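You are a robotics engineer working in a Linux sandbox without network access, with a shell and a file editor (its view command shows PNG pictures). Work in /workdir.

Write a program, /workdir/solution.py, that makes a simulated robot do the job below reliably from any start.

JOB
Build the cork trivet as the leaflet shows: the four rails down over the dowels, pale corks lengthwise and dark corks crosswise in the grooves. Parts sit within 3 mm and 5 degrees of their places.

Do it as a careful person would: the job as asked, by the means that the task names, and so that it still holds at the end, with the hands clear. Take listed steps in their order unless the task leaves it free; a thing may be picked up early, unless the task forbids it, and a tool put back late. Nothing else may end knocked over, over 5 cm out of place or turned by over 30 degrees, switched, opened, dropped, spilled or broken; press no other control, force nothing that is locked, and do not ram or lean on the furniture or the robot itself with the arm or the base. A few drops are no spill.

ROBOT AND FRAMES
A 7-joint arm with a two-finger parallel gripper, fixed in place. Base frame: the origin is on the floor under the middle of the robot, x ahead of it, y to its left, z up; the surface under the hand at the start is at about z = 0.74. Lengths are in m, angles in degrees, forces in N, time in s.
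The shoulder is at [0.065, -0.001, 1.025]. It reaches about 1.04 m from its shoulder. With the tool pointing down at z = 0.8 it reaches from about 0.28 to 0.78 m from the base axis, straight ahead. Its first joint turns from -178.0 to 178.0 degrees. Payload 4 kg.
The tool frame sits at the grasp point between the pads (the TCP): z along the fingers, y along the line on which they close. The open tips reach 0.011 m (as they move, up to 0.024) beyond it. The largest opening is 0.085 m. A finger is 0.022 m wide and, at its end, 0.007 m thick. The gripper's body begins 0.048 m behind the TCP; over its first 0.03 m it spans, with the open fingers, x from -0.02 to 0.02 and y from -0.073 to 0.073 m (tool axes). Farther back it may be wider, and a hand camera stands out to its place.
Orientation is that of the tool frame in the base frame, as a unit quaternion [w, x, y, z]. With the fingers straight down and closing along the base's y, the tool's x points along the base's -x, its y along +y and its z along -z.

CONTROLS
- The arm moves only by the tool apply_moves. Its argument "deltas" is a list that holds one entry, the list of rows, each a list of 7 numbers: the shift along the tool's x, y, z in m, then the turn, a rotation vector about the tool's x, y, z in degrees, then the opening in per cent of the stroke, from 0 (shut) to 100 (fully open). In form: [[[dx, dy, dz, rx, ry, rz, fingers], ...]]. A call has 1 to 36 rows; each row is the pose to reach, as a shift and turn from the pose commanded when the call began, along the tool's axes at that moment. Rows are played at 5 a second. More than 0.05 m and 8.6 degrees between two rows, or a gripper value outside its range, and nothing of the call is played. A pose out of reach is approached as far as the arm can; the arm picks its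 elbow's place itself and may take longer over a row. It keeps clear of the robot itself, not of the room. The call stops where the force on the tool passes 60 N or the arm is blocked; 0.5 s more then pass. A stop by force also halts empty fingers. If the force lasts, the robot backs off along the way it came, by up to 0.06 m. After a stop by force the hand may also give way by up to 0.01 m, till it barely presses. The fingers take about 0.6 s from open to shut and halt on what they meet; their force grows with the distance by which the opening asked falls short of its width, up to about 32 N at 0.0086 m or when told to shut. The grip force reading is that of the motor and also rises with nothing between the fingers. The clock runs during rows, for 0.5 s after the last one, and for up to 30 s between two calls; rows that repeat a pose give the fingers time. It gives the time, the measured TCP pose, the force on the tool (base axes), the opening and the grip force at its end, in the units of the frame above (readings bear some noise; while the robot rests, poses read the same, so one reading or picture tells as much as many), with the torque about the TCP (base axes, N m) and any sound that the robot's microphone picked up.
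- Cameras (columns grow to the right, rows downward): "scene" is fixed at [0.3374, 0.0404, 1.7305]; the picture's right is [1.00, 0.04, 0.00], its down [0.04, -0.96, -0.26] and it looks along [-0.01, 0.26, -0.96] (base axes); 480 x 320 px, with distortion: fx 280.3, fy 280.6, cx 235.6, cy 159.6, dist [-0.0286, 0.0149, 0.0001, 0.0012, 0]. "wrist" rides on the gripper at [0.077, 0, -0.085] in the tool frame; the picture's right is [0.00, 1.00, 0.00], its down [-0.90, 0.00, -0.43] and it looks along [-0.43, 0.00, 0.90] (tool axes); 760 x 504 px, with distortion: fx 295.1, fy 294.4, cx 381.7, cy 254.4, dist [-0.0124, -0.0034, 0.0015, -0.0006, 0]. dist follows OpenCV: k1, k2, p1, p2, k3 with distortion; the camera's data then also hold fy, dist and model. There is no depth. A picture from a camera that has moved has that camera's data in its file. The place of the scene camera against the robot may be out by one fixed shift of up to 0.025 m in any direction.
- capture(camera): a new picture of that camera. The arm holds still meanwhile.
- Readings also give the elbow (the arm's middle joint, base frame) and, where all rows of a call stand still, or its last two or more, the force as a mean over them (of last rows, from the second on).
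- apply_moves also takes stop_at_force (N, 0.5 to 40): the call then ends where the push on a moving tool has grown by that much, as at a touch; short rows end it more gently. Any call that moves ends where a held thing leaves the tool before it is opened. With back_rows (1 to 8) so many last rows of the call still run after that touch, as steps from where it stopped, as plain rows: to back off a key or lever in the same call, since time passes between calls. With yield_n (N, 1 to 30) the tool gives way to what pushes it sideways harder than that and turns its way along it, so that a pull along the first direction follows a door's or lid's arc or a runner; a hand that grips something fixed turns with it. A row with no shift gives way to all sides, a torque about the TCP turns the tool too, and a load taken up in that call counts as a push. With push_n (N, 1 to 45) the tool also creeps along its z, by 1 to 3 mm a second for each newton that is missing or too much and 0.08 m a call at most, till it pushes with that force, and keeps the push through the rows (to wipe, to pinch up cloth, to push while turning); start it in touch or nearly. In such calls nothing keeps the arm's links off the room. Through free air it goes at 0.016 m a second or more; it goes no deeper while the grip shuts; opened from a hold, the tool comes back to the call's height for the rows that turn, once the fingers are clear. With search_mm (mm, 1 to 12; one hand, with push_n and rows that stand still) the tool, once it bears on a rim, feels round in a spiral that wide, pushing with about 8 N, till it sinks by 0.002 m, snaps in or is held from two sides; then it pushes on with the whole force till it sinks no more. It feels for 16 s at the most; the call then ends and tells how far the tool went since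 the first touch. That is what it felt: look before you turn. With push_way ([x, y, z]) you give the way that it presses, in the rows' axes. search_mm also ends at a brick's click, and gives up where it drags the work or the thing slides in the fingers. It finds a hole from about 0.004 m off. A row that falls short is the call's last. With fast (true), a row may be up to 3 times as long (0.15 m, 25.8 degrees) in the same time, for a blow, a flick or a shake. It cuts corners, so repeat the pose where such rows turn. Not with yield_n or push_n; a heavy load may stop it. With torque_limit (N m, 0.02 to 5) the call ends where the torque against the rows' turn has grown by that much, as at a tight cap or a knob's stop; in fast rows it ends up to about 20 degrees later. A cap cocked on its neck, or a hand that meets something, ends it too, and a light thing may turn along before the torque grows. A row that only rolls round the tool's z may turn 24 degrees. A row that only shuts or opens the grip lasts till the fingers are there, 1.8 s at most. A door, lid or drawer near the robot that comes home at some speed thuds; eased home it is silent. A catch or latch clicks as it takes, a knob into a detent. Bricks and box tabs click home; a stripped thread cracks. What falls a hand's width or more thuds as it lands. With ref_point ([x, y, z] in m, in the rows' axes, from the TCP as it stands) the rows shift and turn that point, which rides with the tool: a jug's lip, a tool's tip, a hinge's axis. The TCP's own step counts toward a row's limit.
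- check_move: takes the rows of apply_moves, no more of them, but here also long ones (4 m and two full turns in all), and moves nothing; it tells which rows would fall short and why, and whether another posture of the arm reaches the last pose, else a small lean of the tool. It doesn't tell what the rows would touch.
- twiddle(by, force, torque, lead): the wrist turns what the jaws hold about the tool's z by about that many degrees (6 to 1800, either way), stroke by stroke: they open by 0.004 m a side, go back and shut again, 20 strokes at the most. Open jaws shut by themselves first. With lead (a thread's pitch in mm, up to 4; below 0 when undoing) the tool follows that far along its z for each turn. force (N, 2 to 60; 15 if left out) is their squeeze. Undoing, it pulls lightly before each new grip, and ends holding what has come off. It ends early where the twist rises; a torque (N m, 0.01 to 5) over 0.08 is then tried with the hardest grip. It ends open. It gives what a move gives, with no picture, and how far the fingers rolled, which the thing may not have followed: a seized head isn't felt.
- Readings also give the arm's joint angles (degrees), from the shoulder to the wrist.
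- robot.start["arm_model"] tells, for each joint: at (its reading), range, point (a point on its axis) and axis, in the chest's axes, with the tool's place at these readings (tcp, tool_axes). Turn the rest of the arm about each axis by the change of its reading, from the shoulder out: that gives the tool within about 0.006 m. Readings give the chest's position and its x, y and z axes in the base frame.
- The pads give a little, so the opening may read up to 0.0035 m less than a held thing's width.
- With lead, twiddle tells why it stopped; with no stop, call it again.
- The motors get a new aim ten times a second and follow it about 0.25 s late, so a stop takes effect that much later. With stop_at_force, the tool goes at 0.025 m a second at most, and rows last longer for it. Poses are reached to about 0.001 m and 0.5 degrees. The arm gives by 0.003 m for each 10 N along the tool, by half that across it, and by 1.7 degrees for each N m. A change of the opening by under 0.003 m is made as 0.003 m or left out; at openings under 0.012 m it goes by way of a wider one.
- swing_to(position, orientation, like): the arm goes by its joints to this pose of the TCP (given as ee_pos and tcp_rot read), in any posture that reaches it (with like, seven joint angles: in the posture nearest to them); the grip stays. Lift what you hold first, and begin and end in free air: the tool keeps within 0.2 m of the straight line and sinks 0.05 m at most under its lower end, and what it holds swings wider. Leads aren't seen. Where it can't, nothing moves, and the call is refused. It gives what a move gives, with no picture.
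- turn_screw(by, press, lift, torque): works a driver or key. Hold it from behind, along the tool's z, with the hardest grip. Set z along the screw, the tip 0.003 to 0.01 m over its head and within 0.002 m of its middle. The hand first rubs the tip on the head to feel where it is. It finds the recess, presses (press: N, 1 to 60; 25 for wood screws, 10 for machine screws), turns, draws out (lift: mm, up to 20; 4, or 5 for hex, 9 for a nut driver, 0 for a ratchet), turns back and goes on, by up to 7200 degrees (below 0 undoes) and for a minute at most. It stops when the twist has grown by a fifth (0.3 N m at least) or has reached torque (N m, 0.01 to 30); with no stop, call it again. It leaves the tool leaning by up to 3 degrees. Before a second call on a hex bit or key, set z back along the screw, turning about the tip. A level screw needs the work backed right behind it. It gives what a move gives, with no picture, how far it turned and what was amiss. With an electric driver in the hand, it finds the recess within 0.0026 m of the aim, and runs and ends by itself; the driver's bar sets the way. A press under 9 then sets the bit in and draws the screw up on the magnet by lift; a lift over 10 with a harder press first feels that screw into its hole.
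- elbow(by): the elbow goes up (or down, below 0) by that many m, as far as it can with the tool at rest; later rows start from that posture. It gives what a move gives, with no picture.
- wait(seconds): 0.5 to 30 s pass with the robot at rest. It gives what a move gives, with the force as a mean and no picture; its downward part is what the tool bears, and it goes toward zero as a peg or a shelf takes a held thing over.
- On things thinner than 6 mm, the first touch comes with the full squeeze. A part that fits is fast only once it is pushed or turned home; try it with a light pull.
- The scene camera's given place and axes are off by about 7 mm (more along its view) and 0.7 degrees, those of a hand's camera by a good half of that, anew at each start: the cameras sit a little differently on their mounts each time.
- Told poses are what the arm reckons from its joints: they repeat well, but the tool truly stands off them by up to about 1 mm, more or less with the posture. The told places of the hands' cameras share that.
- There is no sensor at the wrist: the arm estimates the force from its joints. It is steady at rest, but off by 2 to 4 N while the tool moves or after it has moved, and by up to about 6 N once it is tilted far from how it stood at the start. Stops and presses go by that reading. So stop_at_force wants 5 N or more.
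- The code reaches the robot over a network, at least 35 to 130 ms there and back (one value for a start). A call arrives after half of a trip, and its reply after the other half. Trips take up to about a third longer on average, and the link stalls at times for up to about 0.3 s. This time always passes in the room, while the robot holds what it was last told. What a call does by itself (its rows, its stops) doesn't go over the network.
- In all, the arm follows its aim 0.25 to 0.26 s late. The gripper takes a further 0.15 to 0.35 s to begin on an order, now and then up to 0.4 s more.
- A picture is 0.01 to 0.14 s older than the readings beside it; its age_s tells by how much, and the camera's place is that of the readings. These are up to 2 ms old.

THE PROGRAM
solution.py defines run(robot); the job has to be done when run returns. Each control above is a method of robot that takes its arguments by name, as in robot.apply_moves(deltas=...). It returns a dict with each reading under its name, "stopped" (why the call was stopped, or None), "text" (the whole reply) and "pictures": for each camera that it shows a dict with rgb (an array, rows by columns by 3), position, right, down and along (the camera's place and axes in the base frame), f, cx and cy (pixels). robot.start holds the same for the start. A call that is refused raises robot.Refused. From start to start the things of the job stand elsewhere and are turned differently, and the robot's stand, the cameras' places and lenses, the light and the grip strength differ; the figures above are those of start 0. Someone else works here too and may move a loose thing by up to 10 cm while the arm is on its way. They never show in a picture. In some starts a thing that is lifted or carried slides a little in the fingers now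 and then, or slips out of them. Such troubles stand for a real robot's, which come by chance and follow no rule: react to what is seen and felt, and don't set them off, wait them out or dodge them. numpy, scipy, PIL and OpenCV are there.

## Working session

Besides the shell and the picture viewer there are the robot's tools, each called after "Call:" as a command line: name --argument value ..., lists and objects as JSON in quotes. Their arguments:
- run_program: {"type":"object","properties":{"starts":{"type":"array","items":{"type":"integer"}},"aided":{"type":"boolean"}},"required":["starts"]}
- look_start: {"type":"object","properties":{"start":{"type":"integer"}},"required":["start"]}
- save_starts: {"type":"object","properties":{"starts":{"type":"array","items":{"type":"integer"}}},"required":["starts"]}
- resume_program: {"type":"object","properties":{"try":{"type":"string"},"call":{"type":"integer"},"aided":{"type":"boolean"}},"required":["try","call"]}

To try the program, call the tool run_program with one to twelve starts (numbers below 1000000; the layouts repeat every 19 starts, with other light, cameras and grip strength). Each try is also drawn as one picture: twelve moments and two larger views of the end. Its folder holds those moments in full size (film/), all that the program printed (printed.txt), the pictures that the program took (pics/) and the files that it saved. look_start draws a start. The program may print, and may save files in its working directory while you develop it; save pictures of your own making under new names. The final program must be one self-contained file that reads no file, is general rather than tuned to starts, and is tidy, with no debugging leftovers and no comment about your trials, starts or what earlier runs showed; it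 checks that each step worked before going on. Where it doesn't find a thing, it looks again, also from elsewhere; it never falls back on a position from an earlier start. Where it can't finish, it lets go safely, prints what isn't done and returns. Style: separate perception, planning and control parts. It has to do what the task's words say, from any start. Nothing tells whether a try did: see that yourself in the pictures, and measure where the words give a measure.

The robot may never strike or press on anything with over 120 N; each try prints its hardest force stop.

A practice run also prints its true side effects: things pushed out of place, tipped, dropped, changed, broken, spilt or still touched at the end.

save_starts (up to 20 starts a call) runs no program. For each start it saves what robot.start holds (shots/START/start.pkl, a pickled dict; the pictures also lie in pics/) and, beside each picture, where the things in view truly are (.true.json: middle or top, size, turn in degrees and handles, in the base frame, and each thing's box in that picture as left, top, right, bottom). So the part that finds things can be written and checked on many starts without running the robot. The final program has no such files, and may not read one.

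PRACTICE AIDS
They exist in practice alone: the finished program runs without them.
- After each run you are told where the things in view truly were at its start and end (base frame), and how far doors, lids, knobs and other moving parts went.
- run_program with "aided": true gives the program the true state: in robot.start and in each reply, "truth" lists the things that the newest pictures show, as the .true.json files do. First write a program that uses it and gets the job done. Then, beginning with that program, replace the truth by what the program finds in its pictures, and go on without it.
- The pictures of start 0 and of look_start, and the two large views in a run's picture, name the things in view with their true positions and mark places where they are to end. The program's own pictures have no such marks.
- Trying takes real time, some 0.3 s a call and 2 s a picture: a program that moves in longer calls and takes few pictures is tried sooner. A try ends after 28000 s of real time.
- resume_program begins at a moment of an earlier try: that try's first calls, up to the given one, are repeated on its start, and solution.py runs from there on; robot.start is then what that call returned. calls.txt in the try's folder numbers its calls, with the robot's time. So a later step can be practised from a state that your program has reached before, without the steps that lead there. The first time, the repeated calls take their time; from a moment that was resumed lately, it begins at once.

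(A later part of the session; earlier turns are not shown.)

```bash
cd /workdir && cat src/25_detection.py src/30_planning.py
```

```text
class TopView:
    """Pictures laid onto the level plane of `frame`; each cell comes from the view that sees it most steeply."""

    def __init__(self, views, frame, half, cell, hiding=()):
        self.views, self.frame, self.cell = views, frame, cell
        x, y = np.meshgrid(*(np.arange(-h, h, cell) for h in half))
        self.points = frame.out(np.stack([x, y, 0 * x], -1))
        self.rgb = np.zeros(x.shape + (3,), np.float32)
        steepest, self.seen = np.full(x.shape, 0.45), np.zeros(x.shape, bool)
        for view in views:
            pixels, rays = view.project(self.points), self.points - view.camera.p
            steep = -unit(rays)[..., 2] * (view.sample(view.clear, pixels) > 0.99)
            better = steep > steepest
            for thing in hiding:
                better[better] = thing.entry(view.camera.p, rays[better]) > 1
            self.rgb[better] = view.sample(view.soft, pixels)[better]
            self.seen[better], steepest[better] = True, steep[better]

    def like(self, material):
        return (likeness(material, self.rgb) * self.seen).astype(np.float32)

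    def cells(self, points):
        """Columns and rows under base-frame points."""
        return (self.frame.into(points)[:, :2] - self.frame.into(self.points[0, 0])[:2]) / self.cell

    def at(self, values, points):
        return View.sample(values.astype(np.float32), self.cells(points)[None])[0]

    def within(self, outline, margin=0.0):
        """Which cells lie inside a convex outline of base-frame points, grown by `margin`."""
        hull = cv2.convexHull(np.round(self.cells(outline)).astype(np.int32))
        mask = cv2.fillConvexPoly(np.zeros(self.seen.shape, np.uint8), hull, 1)
        disc = cv2.getStructuringElement(cv2.MORPH_ELLIPSE, (2 * round(abs(margin) / self.cell) + 1,) * 2)
        return (cv2.dilate if margin > 0 else cv2.erode)(mask, disc) > 0

    def stencil(self, length, width, angle, offset=0.0):
        """A kernel that covers a turned rectangle, shifted sideways by `offset`."""
        reach = math.ceil(0.5 * math.hypot(length, width + 2 * abs(offset)) / self.cell) + 1
        x, y = np.meshgrid(*[np.arange(-reach, reach + 1) * self.cell] * 2)
        c, s = direction(angle)[:2]
        along, across = np.abs(c * x + s * y), np.abs(c * y - s * x - offset)
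        return (ramp(along, (length + self.cell) / 2, (length - self.cell) / 2)
                * ramp(across, (width + self.cell) / 2, (width - self.cell) / 2)).astype(np.float32)

    def peaks(self, scores, angles, least, apart):
        """The poses at which the best score over all angles is a local maximum, best first."""
        best, which = np.max(scores, axis=0), np.argmax(scores, axis=0)
        size = 2 * round(apart / self.cell) + 1
        cells = np.argwhere((best > least) & (best >= cv2.dilate(best, np.ones((size, size), np.uint8))))
        cells = sorted(map(tuple, cells), key=lambda cell: -best[cell])
        return [Pose.flat(self.points[cell], self.frame.yaw + angles[which[cell]]) for cell in cells]

    def rectangles(self, evidence, length, width, least):
        """Where a rectangle of this size is filled by the evidence and stands out from its surroundings."""
        evidence = np.where(self.seen, evidence, 0.3).astype(np.float32)
        angles = np.arange(0, 180, np.clip(math.degrees(0.012 / length) * 1.5, 5, 15))
        scores = []
        for angle in angles:
            outer = self.stencil(length + 0.016, width + 0.016, angle)
            inner = self.stencil(length - 0.002, width - 0.002, angle)
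            inner = np.pad(inner, (len(outer) - len(inner)) // 2)
            kernel = inner / inner.sum() - 0.6 * (outer - inner) / (outer - inner).sum()
            scores.append(cv2.filter2D(evidence, -1, kernel, borderType=cv2.BORDER_CONSTANT))
        return self.peaks(scores, angles, least, 0.45 * width)


def best_view(views, thing):
    """The view that shows most of a thing, and of these the steepest."""
    points = thing.pose.out(thing.shape.skin[::5])
    return max(views, key=lambda view: view.sees(points).mean() + 0.5 * unit(view.camera.p - thing.pose.p)[2])


def find_table(top):
    """The outline of the green table top, or None."""
    green = cv2.morphologyEx((top.like("table") > 0.5).astype(np.uint8), cv2.MORPH_OPEN, np.ones((3, 3)))
    _, labels, stats, _ = cv2.connectedComponentsWithStats(green)
    large = 1 + np.flatnonzero(stats[1:, cv2.CC_STAT_AREA] * top.cell ** 2 > 0.01)
    points = top.points[np.isin(labels, large)]
    return points[cv2.convexHull(points[:, :2].astype(np.float32), returnPoints=False)[:, 0]] if len(points) else None


def find_leaflet(top, table):
    """The leaflet, by the long straight foot, facing the robot, where its white face meets the green table."""
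    evidence = top.like("paper") * top.within(table, -0.02) - top.like("table")
    angles, scores = np.arange(0, 360, 2.0), []
    away = unit((top.points - SHOULDER)[..., :2])
    for angle in angles:
        face, front = (top.stencil(LEAFLET_WIDTH, 0.012, angle, side * 0.008) for side in (1, -1))
        facing = away @ direction(top.frame.yaw + angle + 90)[:2] > 0.55
        scores.append(facing * cv2.filter2D(evidence, -1, (face - front) / (2 * face.sum()), borderType=cv2.BORDER_CONSTANT))
    feet = top.peaks(scores, angles, 0.65, 0.03)
    return Thing(LEAFLET, feet[0].nudged((0, 0, 0, -LEAFLET_LEAN, 0, 0))) if feet else None


def board_places(top, table):
    """Where wooden rectangles of the board's size lie on the table, best first."""
    places = top.rectangles(top.like("wood") * top.within(table), BOARD.length, BOARD.width, 0.5)
    return [Pose.flat((*place.p[:2], TABLE_Z), place.yaw) for place in places[:3]]


def find_board(views, near, table, sigmas, seated=(), others=()):
    """The board's best fit round about a pose in any one of the views, or None. A bare board is tried both ways round."""
    fits = []
    for view in views:
        for place in board_places(TopView([view], near.shifted(UP * RIB_TOP), (0.28, 0.28), 0.002, others), table):
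            for half_turn in (0, 180)[:1 if seated else 2]:
                guess = Pose.flat(place.p, near.yaw + wrap(place.yaw - near.yaw, 180) + half_turn)
                fits.append(fit_board(view, guess, sigmas, 0.01, seated, others))
    return max(fits, key=lambda fit: fit.support, default=None)


def find_room(top, parts):
    """For each cell, how far it is from anything but bare table and the rails that lie on it."""
    free = top.like("table") > 0.5
    for part in parts:
        if part.shape in RAILS and part.is_on_table():
            free |= top.within(part.skin, 0.012)
    free = cv2.morphologyEx(free.astype(np.uint8), cv2.MORPH_CLOSE, np.ones((3, 3)))
    return cv2.distanceTransform(free, cv2.DIST_L2, 5) * top.cell


def colour_along(view, part, stations, others=()):
    """How much the line of a part's top has the part's colour, at those of the stations that are in sight."""
    axis = part.pose.R[:, 0]
    top = part.on_axis(stations) + (UP - axis * axis[2]) * part.shape.width / 2
    return likeness(part.shape.material, view.sample(view.soft, view.project(top)[None]))[0, view.sees(top, others)]


def has_colour(view, part, others=()):
    """Whether the part's top has the part's colour; None if it is hidden."""
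    colour = colour_along(view, part, np.linspace(-0.38, 0.38, 15) * part.shape.length, others)
    return bool(colour.mean() > 0.7) if len(colour) >= 5 else None


def runs_on(view, part):
    """How much the part's colour goes on beyond one of its ends, from 0 to 1."""
    beyond = part.shape.length / 2 + np.linspace(0.005, 0.014, 4)
    return max(colour_along(view, part, end * beyond).sum() / len(beyond) for end in (-1, 1))


def end_mismatch(view, rail, end):
    """The share of the picture round a point in which a rail's silhouette and colour disagree, if it is on green."""
    points = end + np.mgrid[-0.016:0.0161:0.001, -0.016:0.0161:0.001].reshape(2, -1).T @ view.camera.R[:, :2].T
    rgb, seen = view.sample(view.rgb, view.project(points)[None])[0], view.sees(points)
    reddish = ramp(np.log((rgb[:, 0] + 4) / (rgb[:, 1] + 4)), -0.15, 0.05)
    if (seen * (1 - reddish)).sum() < 0.35 * seen.sum():
        return 0.0
    coloured = np.maximum(reddish * ramp(rgb[:, 1], 160, 130), ramp(rgb.max(-1), 35, 20))
    covered = np.isfinite(rail.entry(view.camera.p, points - view.camera.p))
    return (np.abs(covered - coloured) * seen).mean()


def fit_best(views, shape, guesses, sigmas):
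    """The best fit from several guesses. A rail is tried on each face; the shape of its ends tells which is right."""
    if shape in CORKS:
        return max((fit_part(views, shape, guess, sigmas, 0.006) for guess in guesses), key=lambda fit: fit.support)
    fits = [fit_part(views, shape, guess.nudged((0, 0, 0, roll, 0, 0)),
                     np.array(sigmas)[[0, 2, 1, 3, 5, 4]] if roll % 180 else sigmas, 0.006)
            for guess in guesses for roll in (0, 90, 180, 270)]
    best = max(fits, key=lambda fit: fit.support)
    ends = Thing(shape, best.pose).holes()

    def merit(fit):
        mismatch = np.mean([end_mismatch(view, Thing(shape, fit.pose), end) for view in views for end in ends])
        return fit.support + fit.lengthwise - 15 * mismatch
    return max((fit for fit in fits if fit.support > best.support - 0.3), key=merit)


def leaning(view, part, pitch, height):
    """The pose, at the part's place in the picture, in which it slopes by `pitch` from a height over the table."""
    R = Pose.flat(part.pose.p, part.pose.yaw).nudged((0, 0, 0, 0, pitch, 0)).R
    sight = part.pose.p - view.camera.p
    return Pose(view.camera.p + sight * (TABLE_Z + height + part.shape.depth(R) - view.camera.p[2]) / sight[2], R)


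def fit_level(views, part):
    """Fits a part that rests on the table or in a tray, where a cork may also stand on its end."""
    if part.shape in RAILS:
        return fit_best(views, part.shape, [leaning(views[0], part, 0, 0.0)], [0.01, 0.01, 0.001, 0.1, 0.1, 5])
    lying, standing = (leaning(views[0], part, pitch, 0.003) for pitch in (0, 90))
    return max(fit_best(views, part.shape, [lying], [0.01, 0.01, 0.003, 1e-3, 0.3, 10]),
               fit_best(views, part.shape, [standing], [0.003, 0.01, 0.01, 1e-3, 0.3, 0.3]),
               key=lambda fit: fit.support)


def fit_propped(views, part, heights=(0.002, 0.011, 0.02, 0.029)):
    """Fits a part that may lie on other things, at any slope, from about one of the heights over the table."""
    is_rail = part.shape in RAILS
    guesses = [leaning(views[0], part, pitch, height)
               for height in heights for pitch in ((0, -6, 6) if is_rail else (0, -20, 20, -50, 50, 90))]
    return fit_best(views, part.shape, guesses, [0.01] * 3 + ([10, 5, 5] if is_rail else [1e-3, 15, 10]))


def likely_parts(top, where, shape):
    """Rough poses for parts of a shape in the cells `where`."""
    places = top.rectangles(top.like(shape.material) * where, shape.length, shape.width, 0.3)
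    return [Thing(shape, place.shifted(-UP * 0.004)) for place in places[:12]]


def credible(sightings, known=()):
    """Of (view, shape, fit) triples, the parts that are well confirmed and not explained by others; best first."""
    candidates, parts = [], []
    for view, shape, fit in sightings:
        part = Thing(shape, fit.pose)
        if min(fit.support, fit.lengthwise) > 0.5 and has_colour(view, part) and part.skin[:, 2].min() > TABLE_Z - 0.008:
            candidates.append((fit.support + 0.5 * fit.lengthwise - 0.5 * runs_on(view, part), part, view))
    for _, part, view in sorted(candidates, key=lambda candidate: -candidate[0]):
        if not part.is_explained([*known, *parts], view.camera.p):
            parts.append(part)
    return parts


def find_parts(top, where, shapes):
    """The parts of these shapes that lie in the cells `where`, best first."""
    sightings = []
    for rough in [part for shape in shapes for part in likely_parts(top, where, shape)]:
        view = best_view(top.views, rough)
        fit = fit_level([view], rough)
        if min(fit.support, fit.lengthwise) <= 0.5:
            fit = fit_propped([view], rough, [0.004])
        sightings.append((view, rough.shape, fit))
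    return credible(sightings)


def board_top(view, board):
    return TopView([view], board.shifted(UP * 0.03), (0.21, 0.19), 0.002)


def unexplained(top, before, seated):
    """The cells on and about the trivet that show no seated part, or have changed since `before`."""
    where = np.ones(top.seen.shape, bool)
    for part in seated:
        where &= ~top.within(part.skin, 0.004)
    if before is not None:
        change = np.abs(np.log(top.rgb + 4) - np.log(before.rgb + 4)).max(-1) * (top.seen & before.seen)
        where |= cv2.GaussianBlur(change, (0, 0), 1.5) > 0.1
    return where & top.within(top.frame.out(BOARD.corners), 0.09)


def find_strays(views, top, where, shape, known):
    """The parts of a shape, other than the known ones, that lie any way in the cells `where`; best first."""
    return credible([(views[0], shape, fit_propped(views, rough)) for rough in likely_parts(top, where, shape)], known)


def is_seated(view, seat, others):
    """Whether a part is seen in its place, within the job's measure; None if the place is hidden."""
    def fit_rolled(roll):
        return fit_part([view], seat.shape, seat.pose.nudged((0, 0, 0, roll, 0, 0)),
                        [0.003, 0.003, 0.001, 0.1, 0.5, 3], 0.003, others)

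    coloured = has_colour(view, seat, others)
    if not coloured:
        return coloured
    fit = fit_rolled(0)
    tabs_bare = seat.shape is LONG_RAIL and all(
        other.distance(seat.holes()).min() > 0.004 for other in others if other.shape in RAILS)
    if tabs_bare and fit_rolled(180).support > fit.support + 0.25:
        return False
    return bool(fit.lengthwise > 0.35 and Thing(seat.shape, fit.pose).lies_in(seat))


def fit_held(view, shape, expected):
    """The pose of a part in the fingers, which let it slide and tilt only in the plane of the pads; or None."""
    if shape in CORKS:
        for reach, least in ((0.003, 0.45), (0.009, 0.8)):
            fit = fit_part([view], shape, expected, [0.0003, 0.004, 0.002, 1e-3, 0.5, 0.5], reach)
            _, across, up = expected.into(fit.pose.p)
            if fit.lengthwise > least and abs(across) < 0.01 and -0.01 < up < 0.003:
                return fit.pose
        return None

    def merit(fit):
        _, _, up, _, pitch, _ = expected.step_to(fit.pose)
        return fit.support - 0.01 * abs(pitch) - 60 * max(0.0, up - 0.001)

    fits = [fit_part([view], shape, expected, [0.01, 0.0007, 0.0007, 0.3, 3, 0.4], 0.003)]
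    if fits[0].support < 0.7:
        fits += [fit_part([view], shape, expected.nudged((shift, 0, 0, 0, pitch, 0)),
                          [0.01, 0.0007, 0.003, 0.3, 4, 0.4], 0.007)
                 for shift in (0, -0.012, 0.012) for pitch in (0, -8, 8, -16, 16)]
    fit = max(fits, key=merit)
< truncated lines 284-332 >
...t):
        above = self.board.into(part.skin)
        return bool((np.abs(above[:, :2]) < np.array(PLATE_HALF) - 0.002).all(1).any())

    def tall(self):
        return [self.leaflet] if self.leaflet else []

    def leaflet_gap(self, points):
        return self.leaflet.distance(points).min() if self.leaflet else math.inf

    def things(self, but=None):
        """The board and all parts, but for one seat or loose part."""
        return ([Thing(BOARD, self.board)] + [self.placed(seat) for seat in self.seated if seat is not but]
                + [part for part in self.loose if part is not but])

    def obstacles(self, but=None):
        return self.tall() + [Thing(DOWELS, self.board)] + self.things(but)


def azimuth(point):
    return bearing(np.asarray(point) - SHOULDER)


def hand_pose(point, heading, pitch=0.0, roll=0.0):
    """Fingers down, the camera looking along `heading`; pitch swings the tips that way, roll to its left."""
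    return Pose(point, turn((0, 0, heading)) @ turn((0, -pitch, 0)) @ turn((roll, 0, 0)) @ FINGERS_DOWN)


def lean_of(pose):
    """The rotation vector that takes fingers from straight down to where they point."""
    axis = np.cross(-UP, pose.R[:, 2])
    return unit(axis) * math.degrees(math.atan2(np.linalg.norm(axis), -pose.R[2, 2]))


def wrist_of(pose):
    return pose.p - WRIST_TO_TCP * pose.R[:, 2]


def twist_of(pose):
    """About the angle of the last joint: 0 with the camera on the side away from the shoulder."""
    upright = turn(-lean_of(pose)) @ pose.R
    return wrap(bearing(upright[:, 0]) - azimuth(wrist_of(pose)))


def plain_posture(pose):
    """Joint angles with the elbow straight up, near enough to judge a pose and choose a posture by."""
    reach = wrist_of(pose) - SHOULDER
    span = np.clip(np.linalg.norm(reach), *WRIST_RANGE)
    bend = math.degrees(math.acos((span ** 2 - UPPER_ARM ** 2 - FOREARM ** 2) / (2 * UPPER_ARM * FOREARM)))
    lift = math.degrees(math.acos((span ** 2 + UPPER_ARM ** 2 - FOREARM ** 2) / (2 * UPPER_ARM * span)))
    shoulder = math.degrees(math.atan2(np.hypot(*reach[:2]), reach[2])) - lift
    outward = math.degrees(math.atan2(pose.R[:, 2] @ direction(bearing(reach)), -pose.R[2, 2]))
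    return [bearing(reach), shoulder, 0.0, bend, 0.0, 180 - shoulder - bend - outward, twist_of(pose)]


def strain(pose):
    """How awkward a hand pose is for the arm; infinite where it is out of reach."""
    if not WRIST_RANGE[0] < np.linalg.norm(wrist_of(pose) - SHOULDER) < WRIST_RANGE[1]:
        return math.inf
    joints = plain_posture(pose)
    if abs(joints[0]) > 115 or not 6 < joints[5] < 112 or abs(joints[6]) > 172:
        return math.inf
    return (joints[6] / 110) ** 4


@functools.lru_cache(maxsize=32)
def hand_skin(*openings):
    """Points on the hand, in the tool frame, with the fingers at each of the openings."""
    return np.concatenate([box.skin(0.025) for box in HAND_BOXES] + [
        box.skin(0.004 if box.high[2] > tip_reach(opening) - 0.02 else 0.012)
        for opening in openings for box in finger_boxes(opening)])


def clearance(points, obstacles):
    """How near the points come to the table or an obstacle."""
    low = points[points[:, 2] < max(TABLE_Z + 0.09, points[:, 2].min() + 1e-6)]
    return min([points[:, 2].min() - TABLE_Z] + [
        thing.distance(points if thing.shape is LEAFLET else low).min() for thing in obstacles])


def cheapest(options, extra):
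    """Of (cost, option) pairs, the option for which cost plus `extra(option)` is least; None if all are infinite."""
    best, least = None, math.inf
    for cost, option in sorted(options, key=lambda pair: pair[0]):
        if cost >= least:
            break
        cost += extra(option)
        if cost < least:
            best, least = option, cost
    return best


def crowding(gap, least, ample):
    """A cost that is nothing for an ample gap and infinite below the least one."""
    return math.inf if gap < least else 4 * float(ramp(gap, ample, least))


def camera_view(target, distance, heading, pitch=-SIGHT_SLANT, roll=0.0):
    """The hand pose that shows `target` in the part of the picture that the fingers leave free."""
    R = hand_pose((0, 0, 0), heading, pitch, roll).R
    sight = R @ turn((0, -SIGHT_SLANT, 0)) @ UP
    return Pose(np.asarray(target) - distance * sight - R @ CAMERA_AT, R)


def plan_view(target, distance, scene, headings=range(0, 360, 30), pitch=-SIGHT_SLANT):
    """A pose to look at `target` from: at one of the headings and as near to the given pitch as can be."""
    options = []
    for heading, tilt, roll in itertools.product(headings, (0, -14, 14, -28), (0, -14, 14, -28, 28)):
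        pose = camera_view(target, distance, heading, pitch + tilt, roll)
        options.append((0.2 * math.hypot(tilt, roll) + strain(pose), pose))
    return cheapest(options, lambda pose: crowding(scene.leaflet_gap(pose.out(hand_skin(MAX_OPENING))), 0.01, 0.03))


def plan_sweep(number):
    """Poses, high over everything, that show all that is in reach; each sweep has viewpoints of its own."""
    first, radius = ((105, 0.48), (90, 0.56), (97, 0.4))[number % 3]
    targets = [(angle, SHOULDER + radius * direction(angle)) for angle in range(first, -106, -30)]
    return [camera_view((*target[:2], TABLE_Z), 0.46, angle + 270) for angle, target in targets]


def straight_path(start, end):
    return lambda t: start.nudged(t * start.step_to(end))


def arc_path(start, end):
    """Carries the wrist round the shoulder; the hand turns early, the way that its last joint allows."""
    def coordinates(pose):
        wrist = wrist_of(pose) - SHOULDER
        return np.r_[np.hypot(*wrist[:2]), bearing(wrist), pose.p[2], twist_of(pose), lean_of(pose)]

    a, b = coordinates(start), coordinates(end)

    def at(t):
        radius, angle, z, _, *lean = a + t * (b - a)
        twist = a[3] + min(1.0, t / 0.7) * (b[3] - a[3])
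        R = turn(lean) @ hand_pose((0, 0, 0), angle + twist + 180).R
        point = SHOULDER + radius * direction(angle) + WRIST_TO_TCP * R[:, 2]
        return Pose((point[0], point[1], z), R)
    return at


def along_path(path, stride):
    """Poses at most `stride` and a row's turn apart, easing in at the end so that it is met exactly."""
    ts = np.linspace(0, 1, 41)
    poses = [path(t) for t in ts]
    steps = np.array([a.step_to(b) for a, b in zip(poses, poses[1:])])
    cost = np.maximum(np.linalg.norm(steps[:, :3], axis=1) / stride, np.linalg.norm(steps[:, 3:], axis=1) / 7.5)
    spent = np.r_[0, np.cumsum(cost + 1e-9)]
    ease, total = min(0.006 / stride, 0.3), spent[-1]
    if total < 2 * ease:
        return [path(1.0)]
    marks = np.r_[np.linspace(0, total - ease, math.ceil(total - ease) + 1)[1:], total]
    return [path(t) for t in np.interp(marks, spent, ts)]


def plan_route(start, goal, height, skin, scene):
    """Paths up to `height`, over to the goal and down, drawn in toward the robot as far as the leaflet asks."""
    def drawn_in(pose, radius):
        wrist = (wrist_of(pose) - SHOULDER) * (1, 1, 0)
        return pose.shifted(-unit(wrist) * max(0.0, np.linalg.norm(wrist) - radius))

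    def gap(pose):
        return scene.leaflet_gap(pose.out(skin))

    rise, over = (pose.shifted(UP * max(0.0, height - pose.p[2])) for pose in (start, goal))
    needed = min(0.02, gap(rise), gap(over)) - 0.002
    for radius in (1.0, 0.55, 0.48, 0.42, 0.36, 0.3):
        stops = [rise, drawn_in(rise, radius), drawn_in(over, radius), over]
        middle = arc_path(*stops[1:3])
        if all(gap(middle(t)) > needed for t in np.linspace(0, 1, 25)):
            break
    before, after = ([straight_path(a, b) for a, b in zip(poses, poses[1:]) if np.linalg.norm(a.p - b.p) > 5e-4]
                     for poses in ([start] + stops[:2], stops[2:] + [goal]))
    return before + [middle] + after


def upright(part):
    """The roll that turns a part's frame into the like one that points most nearly up, and that frame."""
    up = part.pose.R.T @ UP
    roll = math.degrees(math.atan2(-up[1], up[2]))
    if part.shape in RAILS:
        roll = 90 * round(roll / 90)
    return roll, part.pose.nudged((0, 0, 0, roll, 0, 0))


@dataclass
class Grasp:
    shape: Shape
    hand: Pose
    hold: Pose          # the part's upright frame in the tool frame
    width: float        # of the part between the pads
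    opening: float      # on the way down
    final: bool         # whether the part can go to its seat in this grasp
    roll_over: float = 0.0      # the roll at which it is to be set down


def grasp_options(part):
    """Ways to take a part, with their costs. Leaning ones reach nearer and farther, to fetch it."""
    roll_needed, frame = upright(part)

    def hand(point, heading, pitch, roll, width, rise):
        """The pose in the part's frame with the finger tips `rise` short of its axis."""
        return hand_pose(point, heading, pitch, roll) @ Pose((0, 0, -tip_reach(width) - rise))

    if part.shape in RAILS:
        for heading, shift, pitch, roll, opening in itertools.product(
                (0, 180), (0, 0.02, -0.025, 0.05, -0.05), (0, -18, 18), (0, -8, 8, -16, 16), (0.034, 0.026)):
            square = pitch == roll == 0
            roll_over = np.sign(roll_needed) * ROLL_OVER * square
            point = -direction(heading) * (shift + part.shape.hole_x - 0.5 * (CAMERA_AT[0] + part.shape.hole_x))
            local = hand(point, heading, pitch, roll, RAIL_SIDE, 0.003 if roll_over else 0.001)
            final = square and not roll_needed and 0 <= shift <= 0.02 and part.is_on_table()
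            cost = 10 * (not final) + 5 * (not square) + 0.1 * abs(pitch) + 0.15 * abs(roll) + 60 * abs(shift)
            yield cost + 2 * (opening < 0.03), Grasp(
                part.shape, frame @ local, local.inverse(), RAIL_SIDE, opening, final, roll_over)
        return
    for heading, pitch, rise, opening in itertools.product(
            (90, 270), (0, -12, 12, -24, 24, -36, 36), (0.002, 0.005, 0.0075, 0.0095), (0.064, 0.054)):
        local, unpitched = (hand((0, 0, 0), heading, angle, 0, CORK_LENGTH, rise) for angle in (pitch, 0))
        yield 0.1 * abs(pitch) + 900 * (rise - 0.002) + 2 * (opening < 0.06), Grasp(
            part.shape, frame @ local, unpitched.inverse(), CORK_LENGTH, opening, True)
    spins = range(-180, 180, 30) if abs(frame.R[2, 0]) > 0.9 else (0, -15, 15)
    for heading, pitch, spin, opening in itertools.product((0, 180), range(-52, 53, 13), spins, (0.044, 0.032)):
        local = hand((0, 0, 0), heading, pitch, 0, 2 * CORK_RADIUS, -0.004)
        pose = frame.nudged((0, 0, 0, spin, 0, 0)) @ local
        yield 10 + 0.1 * np.linalg.norm(lean_of(pose)) + 0.05 * abs(pitch) + 2 * (opening < 0.04), Grasp(
            part.shape, pose, local.inverse(), 2 * CORK_RADIUS, opening, False)


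def is_near(pose, other, angle=8):
    step = pose.step_to(other)
    return np.linalg.norm(step[:3]) < 0.012 and np.linalg.norm(step[3:]) < angle


def plan_grasp(part, obstacles, failed=()):
    """The best grasp that is in reach, clear of the obstacles and unlike those that failed; or None."""
    def difficulty(grasp):
        cost = strain(grasp.hand) + strain(grasp.hand.shifted(UP * HOVER))
        if cost == math.inf:
            return cost
        cost += 6 * sum(is_near(grasp.hand, other) for other in failed)
        points = grasp.hand.out(hand_skin(grasp.opening, grasp.width))
        return cost + crowding(clearance(points, obstacles), 0.0002, 0.005)
    return cheapest(grasp_options(part), difficulty)


def failures_at(part, failed):
    return sum(np.linalg.norm((hand.p - part.pose.p)[:2]) < 0.03 for hand in failed)


def choose_part(scene, failed):
    """The part to take next: first what lies astray on the board, then the handiest of the kind that is due."""
    def order(part):
        return np.linalg.norm(part.pose.p - scene.board.p) - 20 * part.pose.p[2] - 2 * scene.on_board(part)

    def difficulty(part):
        return 0.7 * failures_at(part, failed) + (plan_grasp(part, scene.obstacles(but=part), failed) is None)

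    return cheapest([(order(part), part) for part in scene.loose
                     if part.shape is scene.next_shape() or scene.on_board(part)], difficulty)


def just_clear(hand, skin, obstacles):
    """The hand pose, raised till the fingers clear the table and the obstacles."""
    for lift in np.arange(0, 0.02, 0.0005):
        if clearance(hand.out(skin) + UP * lift, obstacles) > 0.001:
            break
    return hand.shifted(UP * lift)


def plan_flip(seat, grasp, scene):
    """Which way round a held part is to go into its seat, as a turn about the vertical; or None."""
    def difficulty(flip):
        hand = scene.placed(seat).pose @ Pose.flat((0, 0, 0.005), flip) @ grasp.hold.inverse()
        return (strain(hand) + strain(hand.shifted(UP * 0.04))
                + crowding(scene.leaflet_gap(hand.out(hand_skin(grasp.width))), 0.0, 0.03))
    return cheapest([(0, 0), (0, 180)], difficulty)


def plan_rest(grasp, hand, scene, failed=()):
    """A hand pose that sets the held part down on bare table, where it can be taken for its seat; or None."""
    shape, now = grasp.shape, hand @ grasp.hold
    spots = scene.grid.points[::5, ::5][scene.room[::5, ::5] > 0.03]
    radii = np.linalg.norm((spots - SHOULDER)[:, :2], axis=1)
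    spots = [spot for spot in spots[(0.31 < radii) & (radii < 0.62)]
             if all(np.linalg.norm((spot - other)[:2]) > 0.04 for other in failed)]
    obstacles, skin = scene.obstacles(), hand_skin(grasp.width, grasp.width + RELEASE)
    axis = np.linspace(-0.5, 0.5, 9)[:, None] * (shape.length, 0, 0)

    def resting(spot, yaw):
        pose = Pose.flat((*spot[:2], 0), yaw).nudged((0, 0, 0, grasp.roll_over, 0, 0))
        return Thing(shape, pose.shifted(UP * (TABLE_Z + shape.depth(pose.R))))

    def difficulty(place):
        part = resting(*place)
        pose = part.pose @ grasp.hold.inverse()
        cost = crowding(scene.grid.at(scene.room, part.pose.out(axis)).min(), 0.018, 0.05)
        if cost < math.inf:
            cost += strain(pose) + strain(pose.shifted(UP * 0.04))
        if cost < math.inf:
            points = pose.out(skin)
            cost += crowding(min(thing.distance(part.skin).min() for thing in obstacles), 0.012, 0.04)
            cost += crowding(scene.leaflet_gap(points), 0.015, 0.04)
            cost += 6 * (scene.grid.at(scene.room, points[points[:, 2] < TABLE_Z + 0.032]).min() < 0.006)
            cost += 6 * (min(thing.distance(points[points[:, 2] < TABLE_Z + 0.04]).min() for thing in obstacles) < 0.01)
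        return cost

    place = cheapest([(10 * np.linalg.norm((spot - now.p)[:2]) + abs(twist) / 120, (spot, now.yaw + twist))
                      for spot in spots for twist in range(-180, 180, 30)], difficulty)
    if place is None:
        return None
    hand = resting(*place).pose @ grasp.hold.inverse()
    return hand.shifted(-UP * 0.002) if grasp.roll_over else just_clear(hand, skin, [])
```

```bash
cd /workdir && cat src/40_control.py; cat build.sh dev/hooks.py
```

```text
# ======================================================================================
# Control
# ======================================================================================

CARRY_LEVEL = TABLE_Z + 0.047    # that finger tips and held parts stay above between places


class Trouble(Exception):
    """A step did not work; the message says what was seen or felt."""


class Arm:
    """Moves the hand through base-frame poses and keeps its newest readings."""

    def __init__(self, robot):
        self.robot, self.reading = robot, robot.start
        self.order, self.grasp = MAX_OPENING, None
        self.mount, self.gains = Pose(), None

    @property
    def pose(self):
        w, x, y, z = self.reading["tcp_rot"]
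        return Pose(self.reading["ee_pos"], Rotation.from_quat([x, y, z, w]).as_matrix())

    @property
    def opening(self):
        return self.reading["grip_width"]

    def look(self):
        reply = self.robot.capture(camera="wrist")
        self.note(reply)
        return View(reply["pictures"]["wrist"], self.pose, self.opening, self.mount, self.gains)

    def held(self):
        return [Thing(self.grasp.shape, self.pose @ self.grasp.hold)] if self.grasp else []

    def note(self, reply):
        """Takes in a reply, and tells when the fingers have lost their part."""
        self.reading = {**self.reading, **reply}
        if self.grasp and ("left the tool" in (reply["stopped"] or "") or self.opening < self.grasp.width - 0.008):
            shape, self.grasp = self.grasp.shape, None
            raise Trouble(f"the {shape.name} slipped out of the fingers")

    def play(self, poses, **options):
        """Goes through the poses, unless a touch that was asked for ends the move."""
        percent = float(np.clip(100 * self.order / MAX_OPENING, 0, 100))
        while poses:
            base, rows = self.pose, []
            for pose in poses[:36]:
                step = base.step_to(pose)
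                if rows and np.linalg.norm(step[3:]) > 165:
                    break
                rows.append([*map(float, step), percent])
            poses = poses[len(rows):]
            try:
                self.note(self.robot.apply_moves(deltas=[rows], **options))
            except self.robot.Refused as refusal:
                raise Trouble(f"a move was refused: {refusal}") from refusal
            if self.reading["stopped"] and options:
                return
            if self.reading["stopped"] or "out of reach" in self.reading["text"]:
                raise Trouble(f"a move was not completed: {self.reading['stopped'] or 'out of reach'}")

    def move(self, goal, stride=0.02):
        self.play(along_path(straight_path(self.pose, goal), stride))

    def rise(self, by):
        self.move(self.pose.shifted(UP * by), 0.015)

    def rise_to(self, height):
        if self.pose.p[2] < height - 0.002:
            self.rise(height - self.pose.p[2])

    def feel(self, goal, force=8.0, way=-UP):
        """Lines up with the goal, then goes that way to it until something is touched; gives what is left to go."""
        first = max(0.0, (goal.p - self.pose.p) @ way - 0.005)
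        poses = along_path(straight_path(self.pose, goal.shifted(-way * first)), 0.02)
        poses += [goal.shifted(-way * left) for left in np.linspace(first, 0, 1 + math.ceil(first / 0.004))[1:]]
        self.play(poses, stop_at_force=force)
        return (goal.p - self.pose.p) @ way

    def wiggle(self, goal, along):
        """Eases down to the goal with small strokes, so that a held part finds its way in; gives what is left to go."""
        height, across = self.pose.p[2] - goal.p[2], np.cross(UP, along)
        self.play([goal.shifted(UP * height * (1 - t) + 0.002 * math.sin(6 * math.pi * t) * along
                                + 0.0008 * math.sin(2 * math.pi * t) * across) for t in np.linspace(0, 1, 25)[1:]] + [goal])
        return self.pose.p[2] - goal.p[2]

    def travel(self, goal, scene):
        """Takes the hand, and what it holds, over the things on the table and round the leaflet."""
        skin = hand_skin(round(self.opening, 2), self.order)
        if self.grasp:
            skin = np.concatenate([skin, self.grasp.hold.out(self.grasp.shape.skin)])
        height = CARRY_LEVEL + max(-(skin @ pose.R.T)[:, 2].min() for pose in (self.pose, goal))
        paths = plan_route(self.pose, goal, height, skin, scene)
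        self.play([pose for path in paths for pose in along_path(path, 0.02 if self.grasp else 0.04)])

    def grip(self, opening):
        self.order = opening
        self.play([self.pose])
        return self.opening

    def release(self, opening):
        self.grasp = None
        self.grip(opening)

    def raise_elbow(self):
        if abs(self.reading["joint angles"][2]) > 20:
            with contextlib.suppress(self.robot.Refused):
                self.note(self.robot.elbow(by=0.2))

    def swing(self, goal):
        """Goes by the joints, into the plain elbow-up posture."""
        x, y, z, w = map(float, Rotation.from_matrix(goal.R).as_quat())
        try:
            self.note(self.robot.swing_to(position=goal.p.tolist(), orientation=[w, x, y, z],
                                          like=[float(angle) for angle in plain_posture(goal)]))
        except self.robot.Refused:
            return False
        return not self.reading["stopped"]
#!/bin/bash
cd /workdir && cat src/*.py "$@" > solution.py && python3 -m py_compile solution.py && wc -l solution.py; rm -rf __pycache__


# ---- development hooks
import pickle as _pk, time as _time, traceback as _tb
_T=open('trace.txt','w'); _R=[None]; _depth=[0]
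def tr(*a): print('%4d'%(_R[0].n if _R[0] else 0),' '*_depth[0],*a,file=_T,flush=True)
def mm(step): return np.round(np.r_[np.array(step[:3])*1e3,step[3:]],2).tolist()
class Recorder:
    def __init__(s, robot):
        s._r=robot; s.start=robot.start; s.Refused=robot.Refused; s.log=[]; s.n=0; s.truth=robot.start.get('truth'); _R[0]=s
        s.log.append(('start',{}, {k:v for k,v in robot.start.items() if k!='pictures'})); s.states={}
    def __getattr__(s,name):
        def call(**kw):
            s.n+=1
            try: r=getattr(s._r,name)(**kw)
            except s.Refused as e:
                s.log.append((name,kw,str(e))); tr('REFUSED',name,e); raise
            if r.get('truth'): s.truth=r['truth']
            s.log.append((name,kw,{k:v for k,v in r.items() if k!='pictures'}))
            extra=[l for l in r['text'].split('\n') if not l.startswith(('t:','ee_pos','tcp_rot','ft_','grip_','joint','elbow','chest','taken'))]
            if name=='capture':
                j=getattr(s,'job',None)
                if j: s.states[s.n]=snapshot(j)
                tr('capture')
            elif name!='check_move':
                tr(name,len(kw['deltas'][0]) if 'deltas' in kw else '','t=%.0f'%r['t'],r['ee_pos'],'j',np.round(r['joint angles']).astype(int).tolist(),'g',r['grip_width'],'F',r['ft_force'],*([str(r['stopped'])[:60],extra] if r['stopped'] or extra else []))
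            return r
        return call
    def save(s): _pk.dump(s.log,open('log.pkl','wb')); _pk.dump(s.states,open('states.pkl','wb'))
def snapshot(j):
    P=lambda p: None if p is None else (p.p,p.R)
    return dict(mount=P(j.arm.mount),gains=j.arm.gains,board=P(j.scene.board),seated=[SEATS.index(x) for x in j.scene.seated],table=j.scene.table,
                leaflet=P(j.scene.leaflet.pose) if j.scene.leaflet else None,loose=[(x.shape.name,P(x.pose)) for x in j.scene.loose],
                held=(j.arm.grasp.shape.name,P(j.arm.grasp.hold)) if j.arm.grasp else None,stack=[f.name for f in _tb.extract_stack() if f.name in vars(Job)])
def _wrap(owner,name,show=None,quiet=False):
    f=owner[name] if isinstance(owner,dict) else getattr(owner,name)
    def g(*a,**k):
        t=_time.process_time()
        if not show: tr('>',name)
        _depth[0]+=1; _Q[0]+=quiet
        try: r=f(*a,**k)
        except Trouble as e: tr('!!',name,e); raise
        finally: _depth[0]-=1; _Q[0]-=quiet
        if show and not _Q[0]: tr(name,show(r,*a,**k),'(%.2fs)'%(_time.process_time()-t))
        return r
    owner.__setitem__(name,g) if isinstance(owner,dict) else setattr(owner,name,g)
_Q=[0]
def _fit(r,ref): return 'None' if r is None else '%.2f/%.2f %s'%(r.lengthwise,r.crosswise,mm(ref.step_to(r.pose)))
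def _thing(t): return '%s %s %.0f up%s'%(t.shape.name,np.round(t.pose.p,4).tolist(),t.pose.yaw,np.round(t.pose.R[2],2).tolist())
for _n in list(vars(Job)):
    if not _n.startswith('_') and _n not in('step','run','sight_board','sight_hold','is_done'): _wrap(Job,_n)
_G=globals()
_wrap(_G,'fit_part',lambda r,v,s,g,*a,**k: s.name+' '+_fit(r,g))
_wrap(_G,'fit_board',lambda r,v,g,*a,**k: _fit(r,g))
_wrap(_G,'find_board',lambda r,v,g,*a,**k: _fit(r,g),True)
for _n in('fit_level','fit_propped'): _wrap(_G,_n,lambda r,v,p,*a,**k: '%.2f/%.2f '%(r.lengthwise,r.crosswise)+_thing(Thing(p.shape,r.pose)),True)
_wrap(_G,'find_strays',lambda r,v,t,w,s,*a,**k: s.name+''.join(' | '+_thing(t) for t in r),True)
_wrap(_G,'find_parts',lambda r,*a,**k: ''.join('\n          '+_thing(t) for t in r),True)
_wrap(_G,'find_leaflet',lambda r,*a,**k: r and _thing(r))
_wrap(_G,'calibrate',lambda r,*a,**k: (mm(Pose().step_to(r[0])),r[1].p.round(4).tolist(),round(r[1].yaw,2),r[2]))
_wrap(_G,'plan_grasp',lambda r,*a,**k: r and (r.hand.p.round(4).tolist(),'lean',lean_of(r.hand).round().tolist(),'tw %.0f'%twist_of(r.hand),r.opening,r.final,r.roll_over))
_wrap(_G,'plan_rest',lambda r,*a,**k: r and (r.p.round(4).tolist(),'lean',lean_of(r).round().tolist(),'tw %.0f'%twist_of(r)))
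_wrap(_G,'choose_part',lambda r,*a,**k: r and _thing(r),True)
_wrap(_G,'on_dowels',lambda r,p,s: (r,mm(s.pose.step_to(p))))
_wrap(_G,'fit_held',lambda r,v,s,e: (s.name,r and mm(e.step_to(r))))
_G['is_seated']=(lambda f: lambda v,s,o: (_Q.__setitem__(0,_Q[0]+1),r:=f(v,s,o),_Q.__setitem__(0,_Q[0]-1),r is False and 'doubted' in [f.name for f in _tb.extract_stack()] and tr('NOT SEATED',_thing(s)),r)[-1])(is_seated)
_wrap(Arm,'feel',lambda r,*a,**k: 'left %.4f'%r)
def run(robot):
    robot=Recorder(robot)
    try:
        robot.job=Job(robot); exp(robot.job) if 'exp' in _G else robot.job.run()
    finally: robot.save()
_wrap(Arm,'wiggle',lambda r,*a,**k: 'left %.4f'%r)
```

```bash
cd /workdir && cat src/50_job.py
```

```text
# ======================================================================================
# The job
# ======================================================================================

PATIENCE = 30                    # steps that may pass without a further part being seated
BOARD_ROUGHLY = [0.01, 0.01, 0.01, 1, 1, 3]            # sigmas, before the camera is calibrated
BOARD_ON_TABLE = [0.01, 0.01, 0.0005, 0.1, 0.1, 3]
MOUNT_ERRORS = (0.0, 0.012, -0.012, 0.024, -0.024, 0.036, -0.036)      # tried along the camera's view
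CALIBRATION_VIEWS = [            # twist, pitch, distance, shift to the side
    (100, -15, 0.27, 0), (60, 0, 0.21, 0.07), (20, -28, 0.2, -0.07),
    (-20, 0, 0.21, 0.07), (-60, 0, 0.21, -0.07), (-100, -25, 0.2, 0)]


class Job:
    def __init__(self, robot):
        self.arm, self.scene = Arm(robot), Scene()
        self.sweeps, self.calibrated, self.stale = 0, False, True
        self.tidy_board = None
        self.failed_grasps, self.failed_rests = [], []

    def run(self):
        most, idle = 0, 0
        while not self.is_done() and idle < PATIENCE:
            try:
                self.step()
            except Trouble as trouble:
                print(f"Trouble: {trouble}.")
                self.stale = True
                with contextlib.suppress(Trouble):
                    self.arm.rise_to(TABLE_Z + 0.08)
            seated = len(self.scene.seated)
            most, idle = max(most, seated), 0 if seated > most else idle + 1
        self.finish()

    def is_done(self):
        return len(self.scene.seated) == len(SEATS) and not self.stale

    def step(self):
        grasp = self.arm.grasp
        if grasp and grasp.final and grasp.shape is self.scene.next_shape() and not self.stale:
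            self.assemble()
        elif grasp:
            self.set_down()
        elif self.stale:
            self.take_stock()
        else:
            self.fetch()

    def finish(self):
        arm = self.arm
        with contextlib.suppress(Trouble):
            if arm.grasp:
                arm.feel(arm.pose.shifted(UP * (TABLE_Z - arm.pose.p[2])))
                arm.release(arm.grasp.width + RELEASE)
            arm.rise_to(TABLE_Z + 0.12)
        left = [f"{len(seats)} x {shape.name}" for shape in PARTS if (seats := self.scene.open_seats(shape))]
        print("The trivet is built." if self.is_done() else f"Not done: {', '.join(left) or 'the last check'}.")

    # ---- Looking

    def sweep(self):
        """Pictures of all that is in reach."""
        arm, poses = self.arm, plan_sweep(self.sweeps)
        if azimuth(arm.pose.p) < 0:
            poses.reverse()
        self.sweeps += 1
        arm.order = MAX_OPENING
        if self.scene.table is None:
            arm.rise_to(poses[0].p[2])
            arm.swing(poses[0])
        views = []
        for pose in poses:
            arm.travel(pose, self.scene)
            views.append(arm.look())
        if arm.gains is None:
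            arm.gains = View.balance(np.concatenate([view.picture["rgb"] for view in views]).astype(np.float32))
        return views

    def plan_of(self, views, height, cell):
        """A sweep's pictures, laid onto the plane at a height over the table."""
        views = [view.amended(self.arm.mount, self.arm.gains) for view in views]
        return TopView(views, Pose((0.3, 0, TABLE_Z + height)), (0.7, 1.0), cell, self.scene.tall())

    def find_furniture(self, views):
        scene = self.scene
        leaflet, scene.leaflet = scene.leaflet, None
        top = self.plan_of(views, 0.0, 0.004)
        table = find_table(top)
        scene.leaflet = table is not None and find_leaflet(top, table) or leaflet
        if table is None:
            raise Trouble("the table is not in sight")
        scene.table = table

    def take_stock(self):
        """Finds the table, the leaflet, the board and all parts anew."""
        scene, views = self.scene, self.sweep()
        self.find_furniture(views)
        places = board_places(self.plan_of(views, RIB_TOP, 0.004), scene.table)
        if places:
            yaw = scene.board.yaw if scene.board else 0.0
            scene.board = Pose.flat(places[0].p, yaw + wrap(places[0].yaw - yaw, 180))
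        elif scene.board is None:
            raise Trouble("the board is not in sight")
        if not self.calibrated:
            self.calibrate()
            self.find_furniture(views)
        top = self.plan_of(views, 0.014, 0.0025)
        where = top.within(scene.table, 0.02) & ~top.within(scene.board.out(BOARD.corners))
        scene.loose = []
        found = find_parts(top, where, [shape for shape in PARTS if scene.open_seats(shape)])
        for part in sorted(found, key=lambda part: failures_at(part, self.failed_grasps) // 2):
            if scene.missing(part.shape) > 0 and not scene.on_board(part):
                scene.loose.append(part)
        scene.grid = self.plan_of(views, 0.0, 0.004)
        scene.room = find_room(scene.grid, scene.loose)
        self.inspect()
        self.stale = False

    def calibrate(self):
        """Finds how the camera sits on the hand, by looking at the board from all round."""
        arm, scene = self.arm, self.scene
        fits, heading = [], azimuth(scene.board.p) + 180
        for twist, pitch, distance, aside in CALIBRATION_VIEWS:
            target = scene.board.p + aside * direction(heading + twist + 90)
            pose = plan_view(target, distance, scene, [heading + twist], pitch)
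            if pose is None:
                continue
            arm.travel(pose, scene)
            view = arm.look()
            mounts = [arm.mount] if fits else [Pose((0, 0, ahead)) for ahead in MOUNT_ERRORS]
            fit = find_board([view.amended(mount, arm.gains) for mount in mounts], scene.board, scene.table, BOARD_ROUGHLY)
            arm.raise_elbow()
            if fit and fit.support > 0.65:
                fits.append(fit)
                arm.mount, scene.board, miss = calibrate(fits, fit.pose)
                if miss > 0.9:
                    raise Trouble("the views of the board do not agree")
        if len(fits) < 4:
            raise Trouble("the board was not seen well enough to calibrate the camera")
        self.calibrated = True

    def sight_board(self, view):
        """Measures the board where it was last seen; False if it is not there."""
        fit = fit_board(view, self.scene.board, BOARD_ON_TABLE, 0.003, self.scene.seated, self.arm.held())
        if fit.support > 0.55:
            self.scene.board = Pose.flat((*fit.pose.p[:2], TABLE_Z), fit.pose.yaw)
        return fit.support > 0.55

    def view_board(self, headings=(90, 270)):
        """A picture from right over the board, which is sought round about if it has been moved."""
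        arm, scene = self.arm, self.scene
        for _ in range(3):
            pose = plan_view(scene.board.p, 0.22, scene, [scene.board.yaw + heading for heading in headings])
            pose = pose or plan_view(scene.board.p, 0.22, scene)
            if pose is None:
                break
            arm.travel(pose, scene)
            view, aimed_at = arm.look(), scene.board
            if not self.sight_board(view):
                fit = find_board([view], scene.board, scene.table, BOARD_ON_TABLE, scene.seated, arm.held())
                if fit is None or fit.support < 0.45:
                    break
                scene.board = Pose.flat((*fit.pose.p[:2], TABLE_Z), fit.pose.yaw)
            if is_near(scene.board, aimed_at):
                return view
        raise Trouble("the board is not where it was seen")

    def side_view(self, point, distance):
        """A list with a further picture of a point, from another side; empty if there is no such view."""
        heading = bearing(-self.arm.pose.R[:, 0])
        pose = plan_view(point, distance, self.scene, [heading + 60, heading - 60], 10)
        if pose is None:
            return []
        self.arm.travel(pose, self.scene)
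        return [self.arm.look()]

    def inspect(self):
        """Looks the trivet over: for missing parts that lie astray on it, and that each seated part is in its place."""
        arm, scene = self.arm, self.scene
        arm.order = MAX_OPENING
        view = self.view_board()
        top, seated = board_top(view, scene.board), [scene.placed(seat) for seat in scene.seated]
        sought = [shape for shape in PARTS if self.stale and scene.missing(shape) > 0]
        if sought:
            views, where = [view] + self.side_view(scene.board.p, 0.24), unexplained(top, self.tidy_board, seated)
            for shape in sought:
                strays = find_strays(views, top, where, shape, seated + scene.loose)
                strays += [place for place in map(scene.placed, scene.open_seats(shape))
                           if is_seated(view, place, scene.things())
                           and not place.is_explained(strays + scene.loose, view.camera.p)]
                scene.loose += strays[:scene.missing(shape)]

        def doubted(view, seats):
            return [seat for seat in seats if is_seated(view, scene.placed(seat), scene.things(but=seat)) is False]

        amiss = doubted(view, scene.seated)
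        amiss = amiss and doubted(self.view_board((0, 180)), amiss)
        arm.raise_elbow()
        if amiss:
            scene.seated = [seat for seat in scene.seated if seat not in amiss]
            raise Trouble(f"a {amiss[0].shape.name} is not seen in its place")
        if not any(scene.missing(shape) > 0 for shape in sought) and not any(map(scene.on_board, scene.loose)):
            self.tidy_board = top

    def sight_part(self, part):
        """Measures a loose part from where the hand is, and from the side too unless it plainly lies as was thought."""
        views = [self.arm.look()]
        fit = fit_level(views, part)
        in_full = views[0].sees(part.holes()).all() if part.shape in RAILS else fit.support > 0.9
        as_thought = fit.support > 0.8 and is_near(fit.pose, part.pose, 3) and fit.pose.p[2] < TABLE_Z + 0.02
        if not (in_full and as_thought) or self.scene.on_board(part):
            views += self.side_view(part.pose.p, 0.2)
            fit = max(fit_level(views, part), fit_propped(views, part), key=lambda fit: fit.support)
        if fit.support < 0.5 or has_colour(views[0], Thing(part.shape, fit.pose)) is False:
            raise Trouble(f"the {part.shape.name} is not where it was seen")
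        part.pose = fit.pose

    def sight_hold(self, view):
        """Measures how the part lies in the fingers; False if it cannot be made out."""
        grasp = self.arm.grasp
        pose = fit_held(view, grasp.shape, view.tool @ grasp.hold)
        if pose:
            grasp.hold = view.tool.inverse() @ pose
        return pose is not None

    # ---- Handling

    def fetch(self):
        """Takes up the next part, after a close look."""
        arm, scene = self.arm, self.scene
        part = choose_part(scene, self.failed_grasps)
        if part is None:
            raise Trouble(f"no {scene.next_shape().name} is in sight")
        if self.settle(part):
            return
        grasp = plan_grasp(part, scene.obstacles(but=part), self.failed_grasps)
        hover = grasp.hand.shifted(UP * HOVER) if grasp else plan_view(part.pose.p, 0.2, scene)
        self.failed_grasps.append(grasp.hand if grasp else part.pose)
        if hover is None:
            raise Trouble(f"the {part.shape.name} is out of reach")
        arm.order = grasp.opening if grasp else MAX_OPENING
        arm.travel(hover, scene)
        self.sight_part(part)
        self.failed_grasps.pop()
        if not self.settle(part):
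            self.pick(part)

    def settle(self, part):
        """Presses home a loose part that has fallen into one of its seats; False if it has not."""
        scene = self.scene
        seat = next((seat for seat in scene.open_seats(part.shape) if part.lies_in(scene.placed(seat))), None)
        if seat is None or not self.press_home(seat):
            return False
        scene.loose.remove(part)
        self.inspect()
        return True

    def pick(self, part):
        arm, scene = self.arm, self.scene
        grasp = plan_grasp(part, scene.obstacles(but=part), self.failed_grasps)
        self.failed_grasps.append(grasp.hand if grasp else part.pose)
        if grasp is None:
            raise Trouble(f"there is no way to take the {part.shape.name}")
        arm.order = grasp.opening
        arm.travel(grasp.hand.nudged((0, 0, -0.03, 0, 0, 0)), scene)
        if arm.feel(grasp.hand, way=grasp.hand.R[:, 2]) > 0.003:
            raise Trouble(f"the fingers met something on the way to the {part.shape.name}")
        held = abs(arm.grip(0.0) - grasp.width) < 0.004
        if held and grasp.final and part.shape in RAILS:
            held = fit_held(arm.look(), part.shape, part.pose) is not None
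        if not held:
            arm.release(grasp.opening)
            raise Trouble(f"the fingers did not close on the {part.shape.name} as planned")
        self.failed_grasps.pop()
        scene.loose.remove(part)
        arm.grasp = grasp
        arm.rise(0.03)

    def set_down(self):
        """Lays the held part on bare table; a rail that is not right way up is tipped onto its next face."""
        arm, scene, grasp = self.arm, self.scene, self.arm.grasp
        hand = plan_rest(grasp, arm.pose, scene, self.failed_rests)
        if hand is None:
            self.failed_rests.clear()
            raise Trouble(f"there is no room to set the {grasp.shape.name} down")
        self.failed_rests.append((hand @ grasp.hold).p)
        arm.travel(hand.shifted(UP * 0.03), scene)
        if arm.feel(hand) > 0.008:
            raise Trouble("something lies where the part was to be set down")
        self.failed_rests.pop()
        lying = arm.pose @ grasp.hold
        arm.release(grasp.width + RELEASE)
        arm.move(arm.pose.nudged((0, 0, -0.03, 0, 0, 0)), 0.01)
        middle = lying.p - np.sign(grasp.roll_over) * RAIL_SIDE / 2 * direction(lying.yaw + 90)
        scene.loose.append(Thing(grasp.shape, Pose.flat((*middle[:2], TABLE_Z + grasp.shape.width / 2), lying.yaw)))

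    def assemble(self):
        """Puts the held part into the farthest of its seats, presses it home and checks the trivet."""
        arm, scene = self.arm, self.scene
        seat = max(scene.open_seats(arm.grasp.shape),
                   key=lambda seat: np.linalg.norm(scene.placed(seat).pose.p - arm.pose.p))
        if not any(self.insert(seat) for _ in range(4)):
            raise Trouble(f"the {seat.shape.name} does not go into its seat")
        arm.release(arm.grasp.width + RELEASE)
        arm.rise(0.025)
        if not self.press_home(seat):
            raise Trouble(f"the {seat.shape.name} is not felt in its seat")
        self.inspect()

    def insert(self, seat):
        """Lowers the held part as far into its seat as the fingers can follow; False if it did not go in."""
        arm, scene, grasp = self.arm, self.scene, self.arm.grasp
        is_rail, flip = seat.shape in RAILS, plan_flip(seat, grasp, scene)
        if flip is None:
            raise Trouble(f"the seat of the {seat.shape.name} is out of reach")

        def hand_at(height, outward=0.0):
            shift = UP * height + outward * unit(scene.board.R @ (seat.pose.p * (1, 1, 0)))
            return (scene.placed(seat).pose @ Pose.flat((0, 0, 0), flip) @ grasp.hold.inverse()).shifted(shift)

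        arm.travel(hand_at(0.028, 0.022 if is_rail else 0.0), scene)
        view = arm.look()
        square = self.sight_hold(view) and abs(grasp.hold.R[2, 0]) < math.sin(math.radians(4))
        if is_rail and not square:
            raise Trouble(f"the {seat.shape.name} is not seen square in the fingers")
        if not self.sight_board(view):
            self.view_board()
            return False
        if is_rail:
            arm.move(hand_at(0.026))
        goal = just_clear(hand_at(0.0), hand_skin(grasp.width, grasp.width + RELEASE), scene.obstacles())
        left = arm.feel(goal)
        if is_rail and 0.0015 < left < 0.008:
            left = arm.wiggle(goal, scene.placed(seat).pose.R[:, 0])
        went_in = left < 0.003
        if went_in and is_rail:
            view = arm.look()
            went_in = (self.sight_hold(view) and self.sight_board(view)
                       and on_dowels(view.tool @ grasp.hold, scene.placed(seat)))
        if not went_in:
            arm.rise(0.025)
        return went_in

    def press_home(self, seat):
        """Presses on a part with shut fingers, harder if it is tight; True once its top is felt at the right height."""
        arm, scene = self.arm, self.scene
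        top = scene.placed(seat).pose.p + UP * seat.shape.width / 2
        home = hand_pose(top + UP * tip_reach(0.0), bearing(-arm.pose.R[:, 0]))
        arm.grip(0.0)
        if not is_near(arm.pose.shifted(UP * (home.p[2] - arm.pose.p[2])), home):
            arm.travel(home.shifted(UP * 0.025), scene)
        for force in (10.0, 25.0):
            depth = 0.003 + 0.0004 * force
            height = arm.feel(home.shifted(-UP * depth), force) - depth
            arm.rise(0.012)
            if not 0.002 < height < 0.009:
                break
        if abs(height) <= 0.002:
            scene.seated.append(seat)
        return abs(height) <= 0.002


def run(robot):
    Job(robot).run()
```

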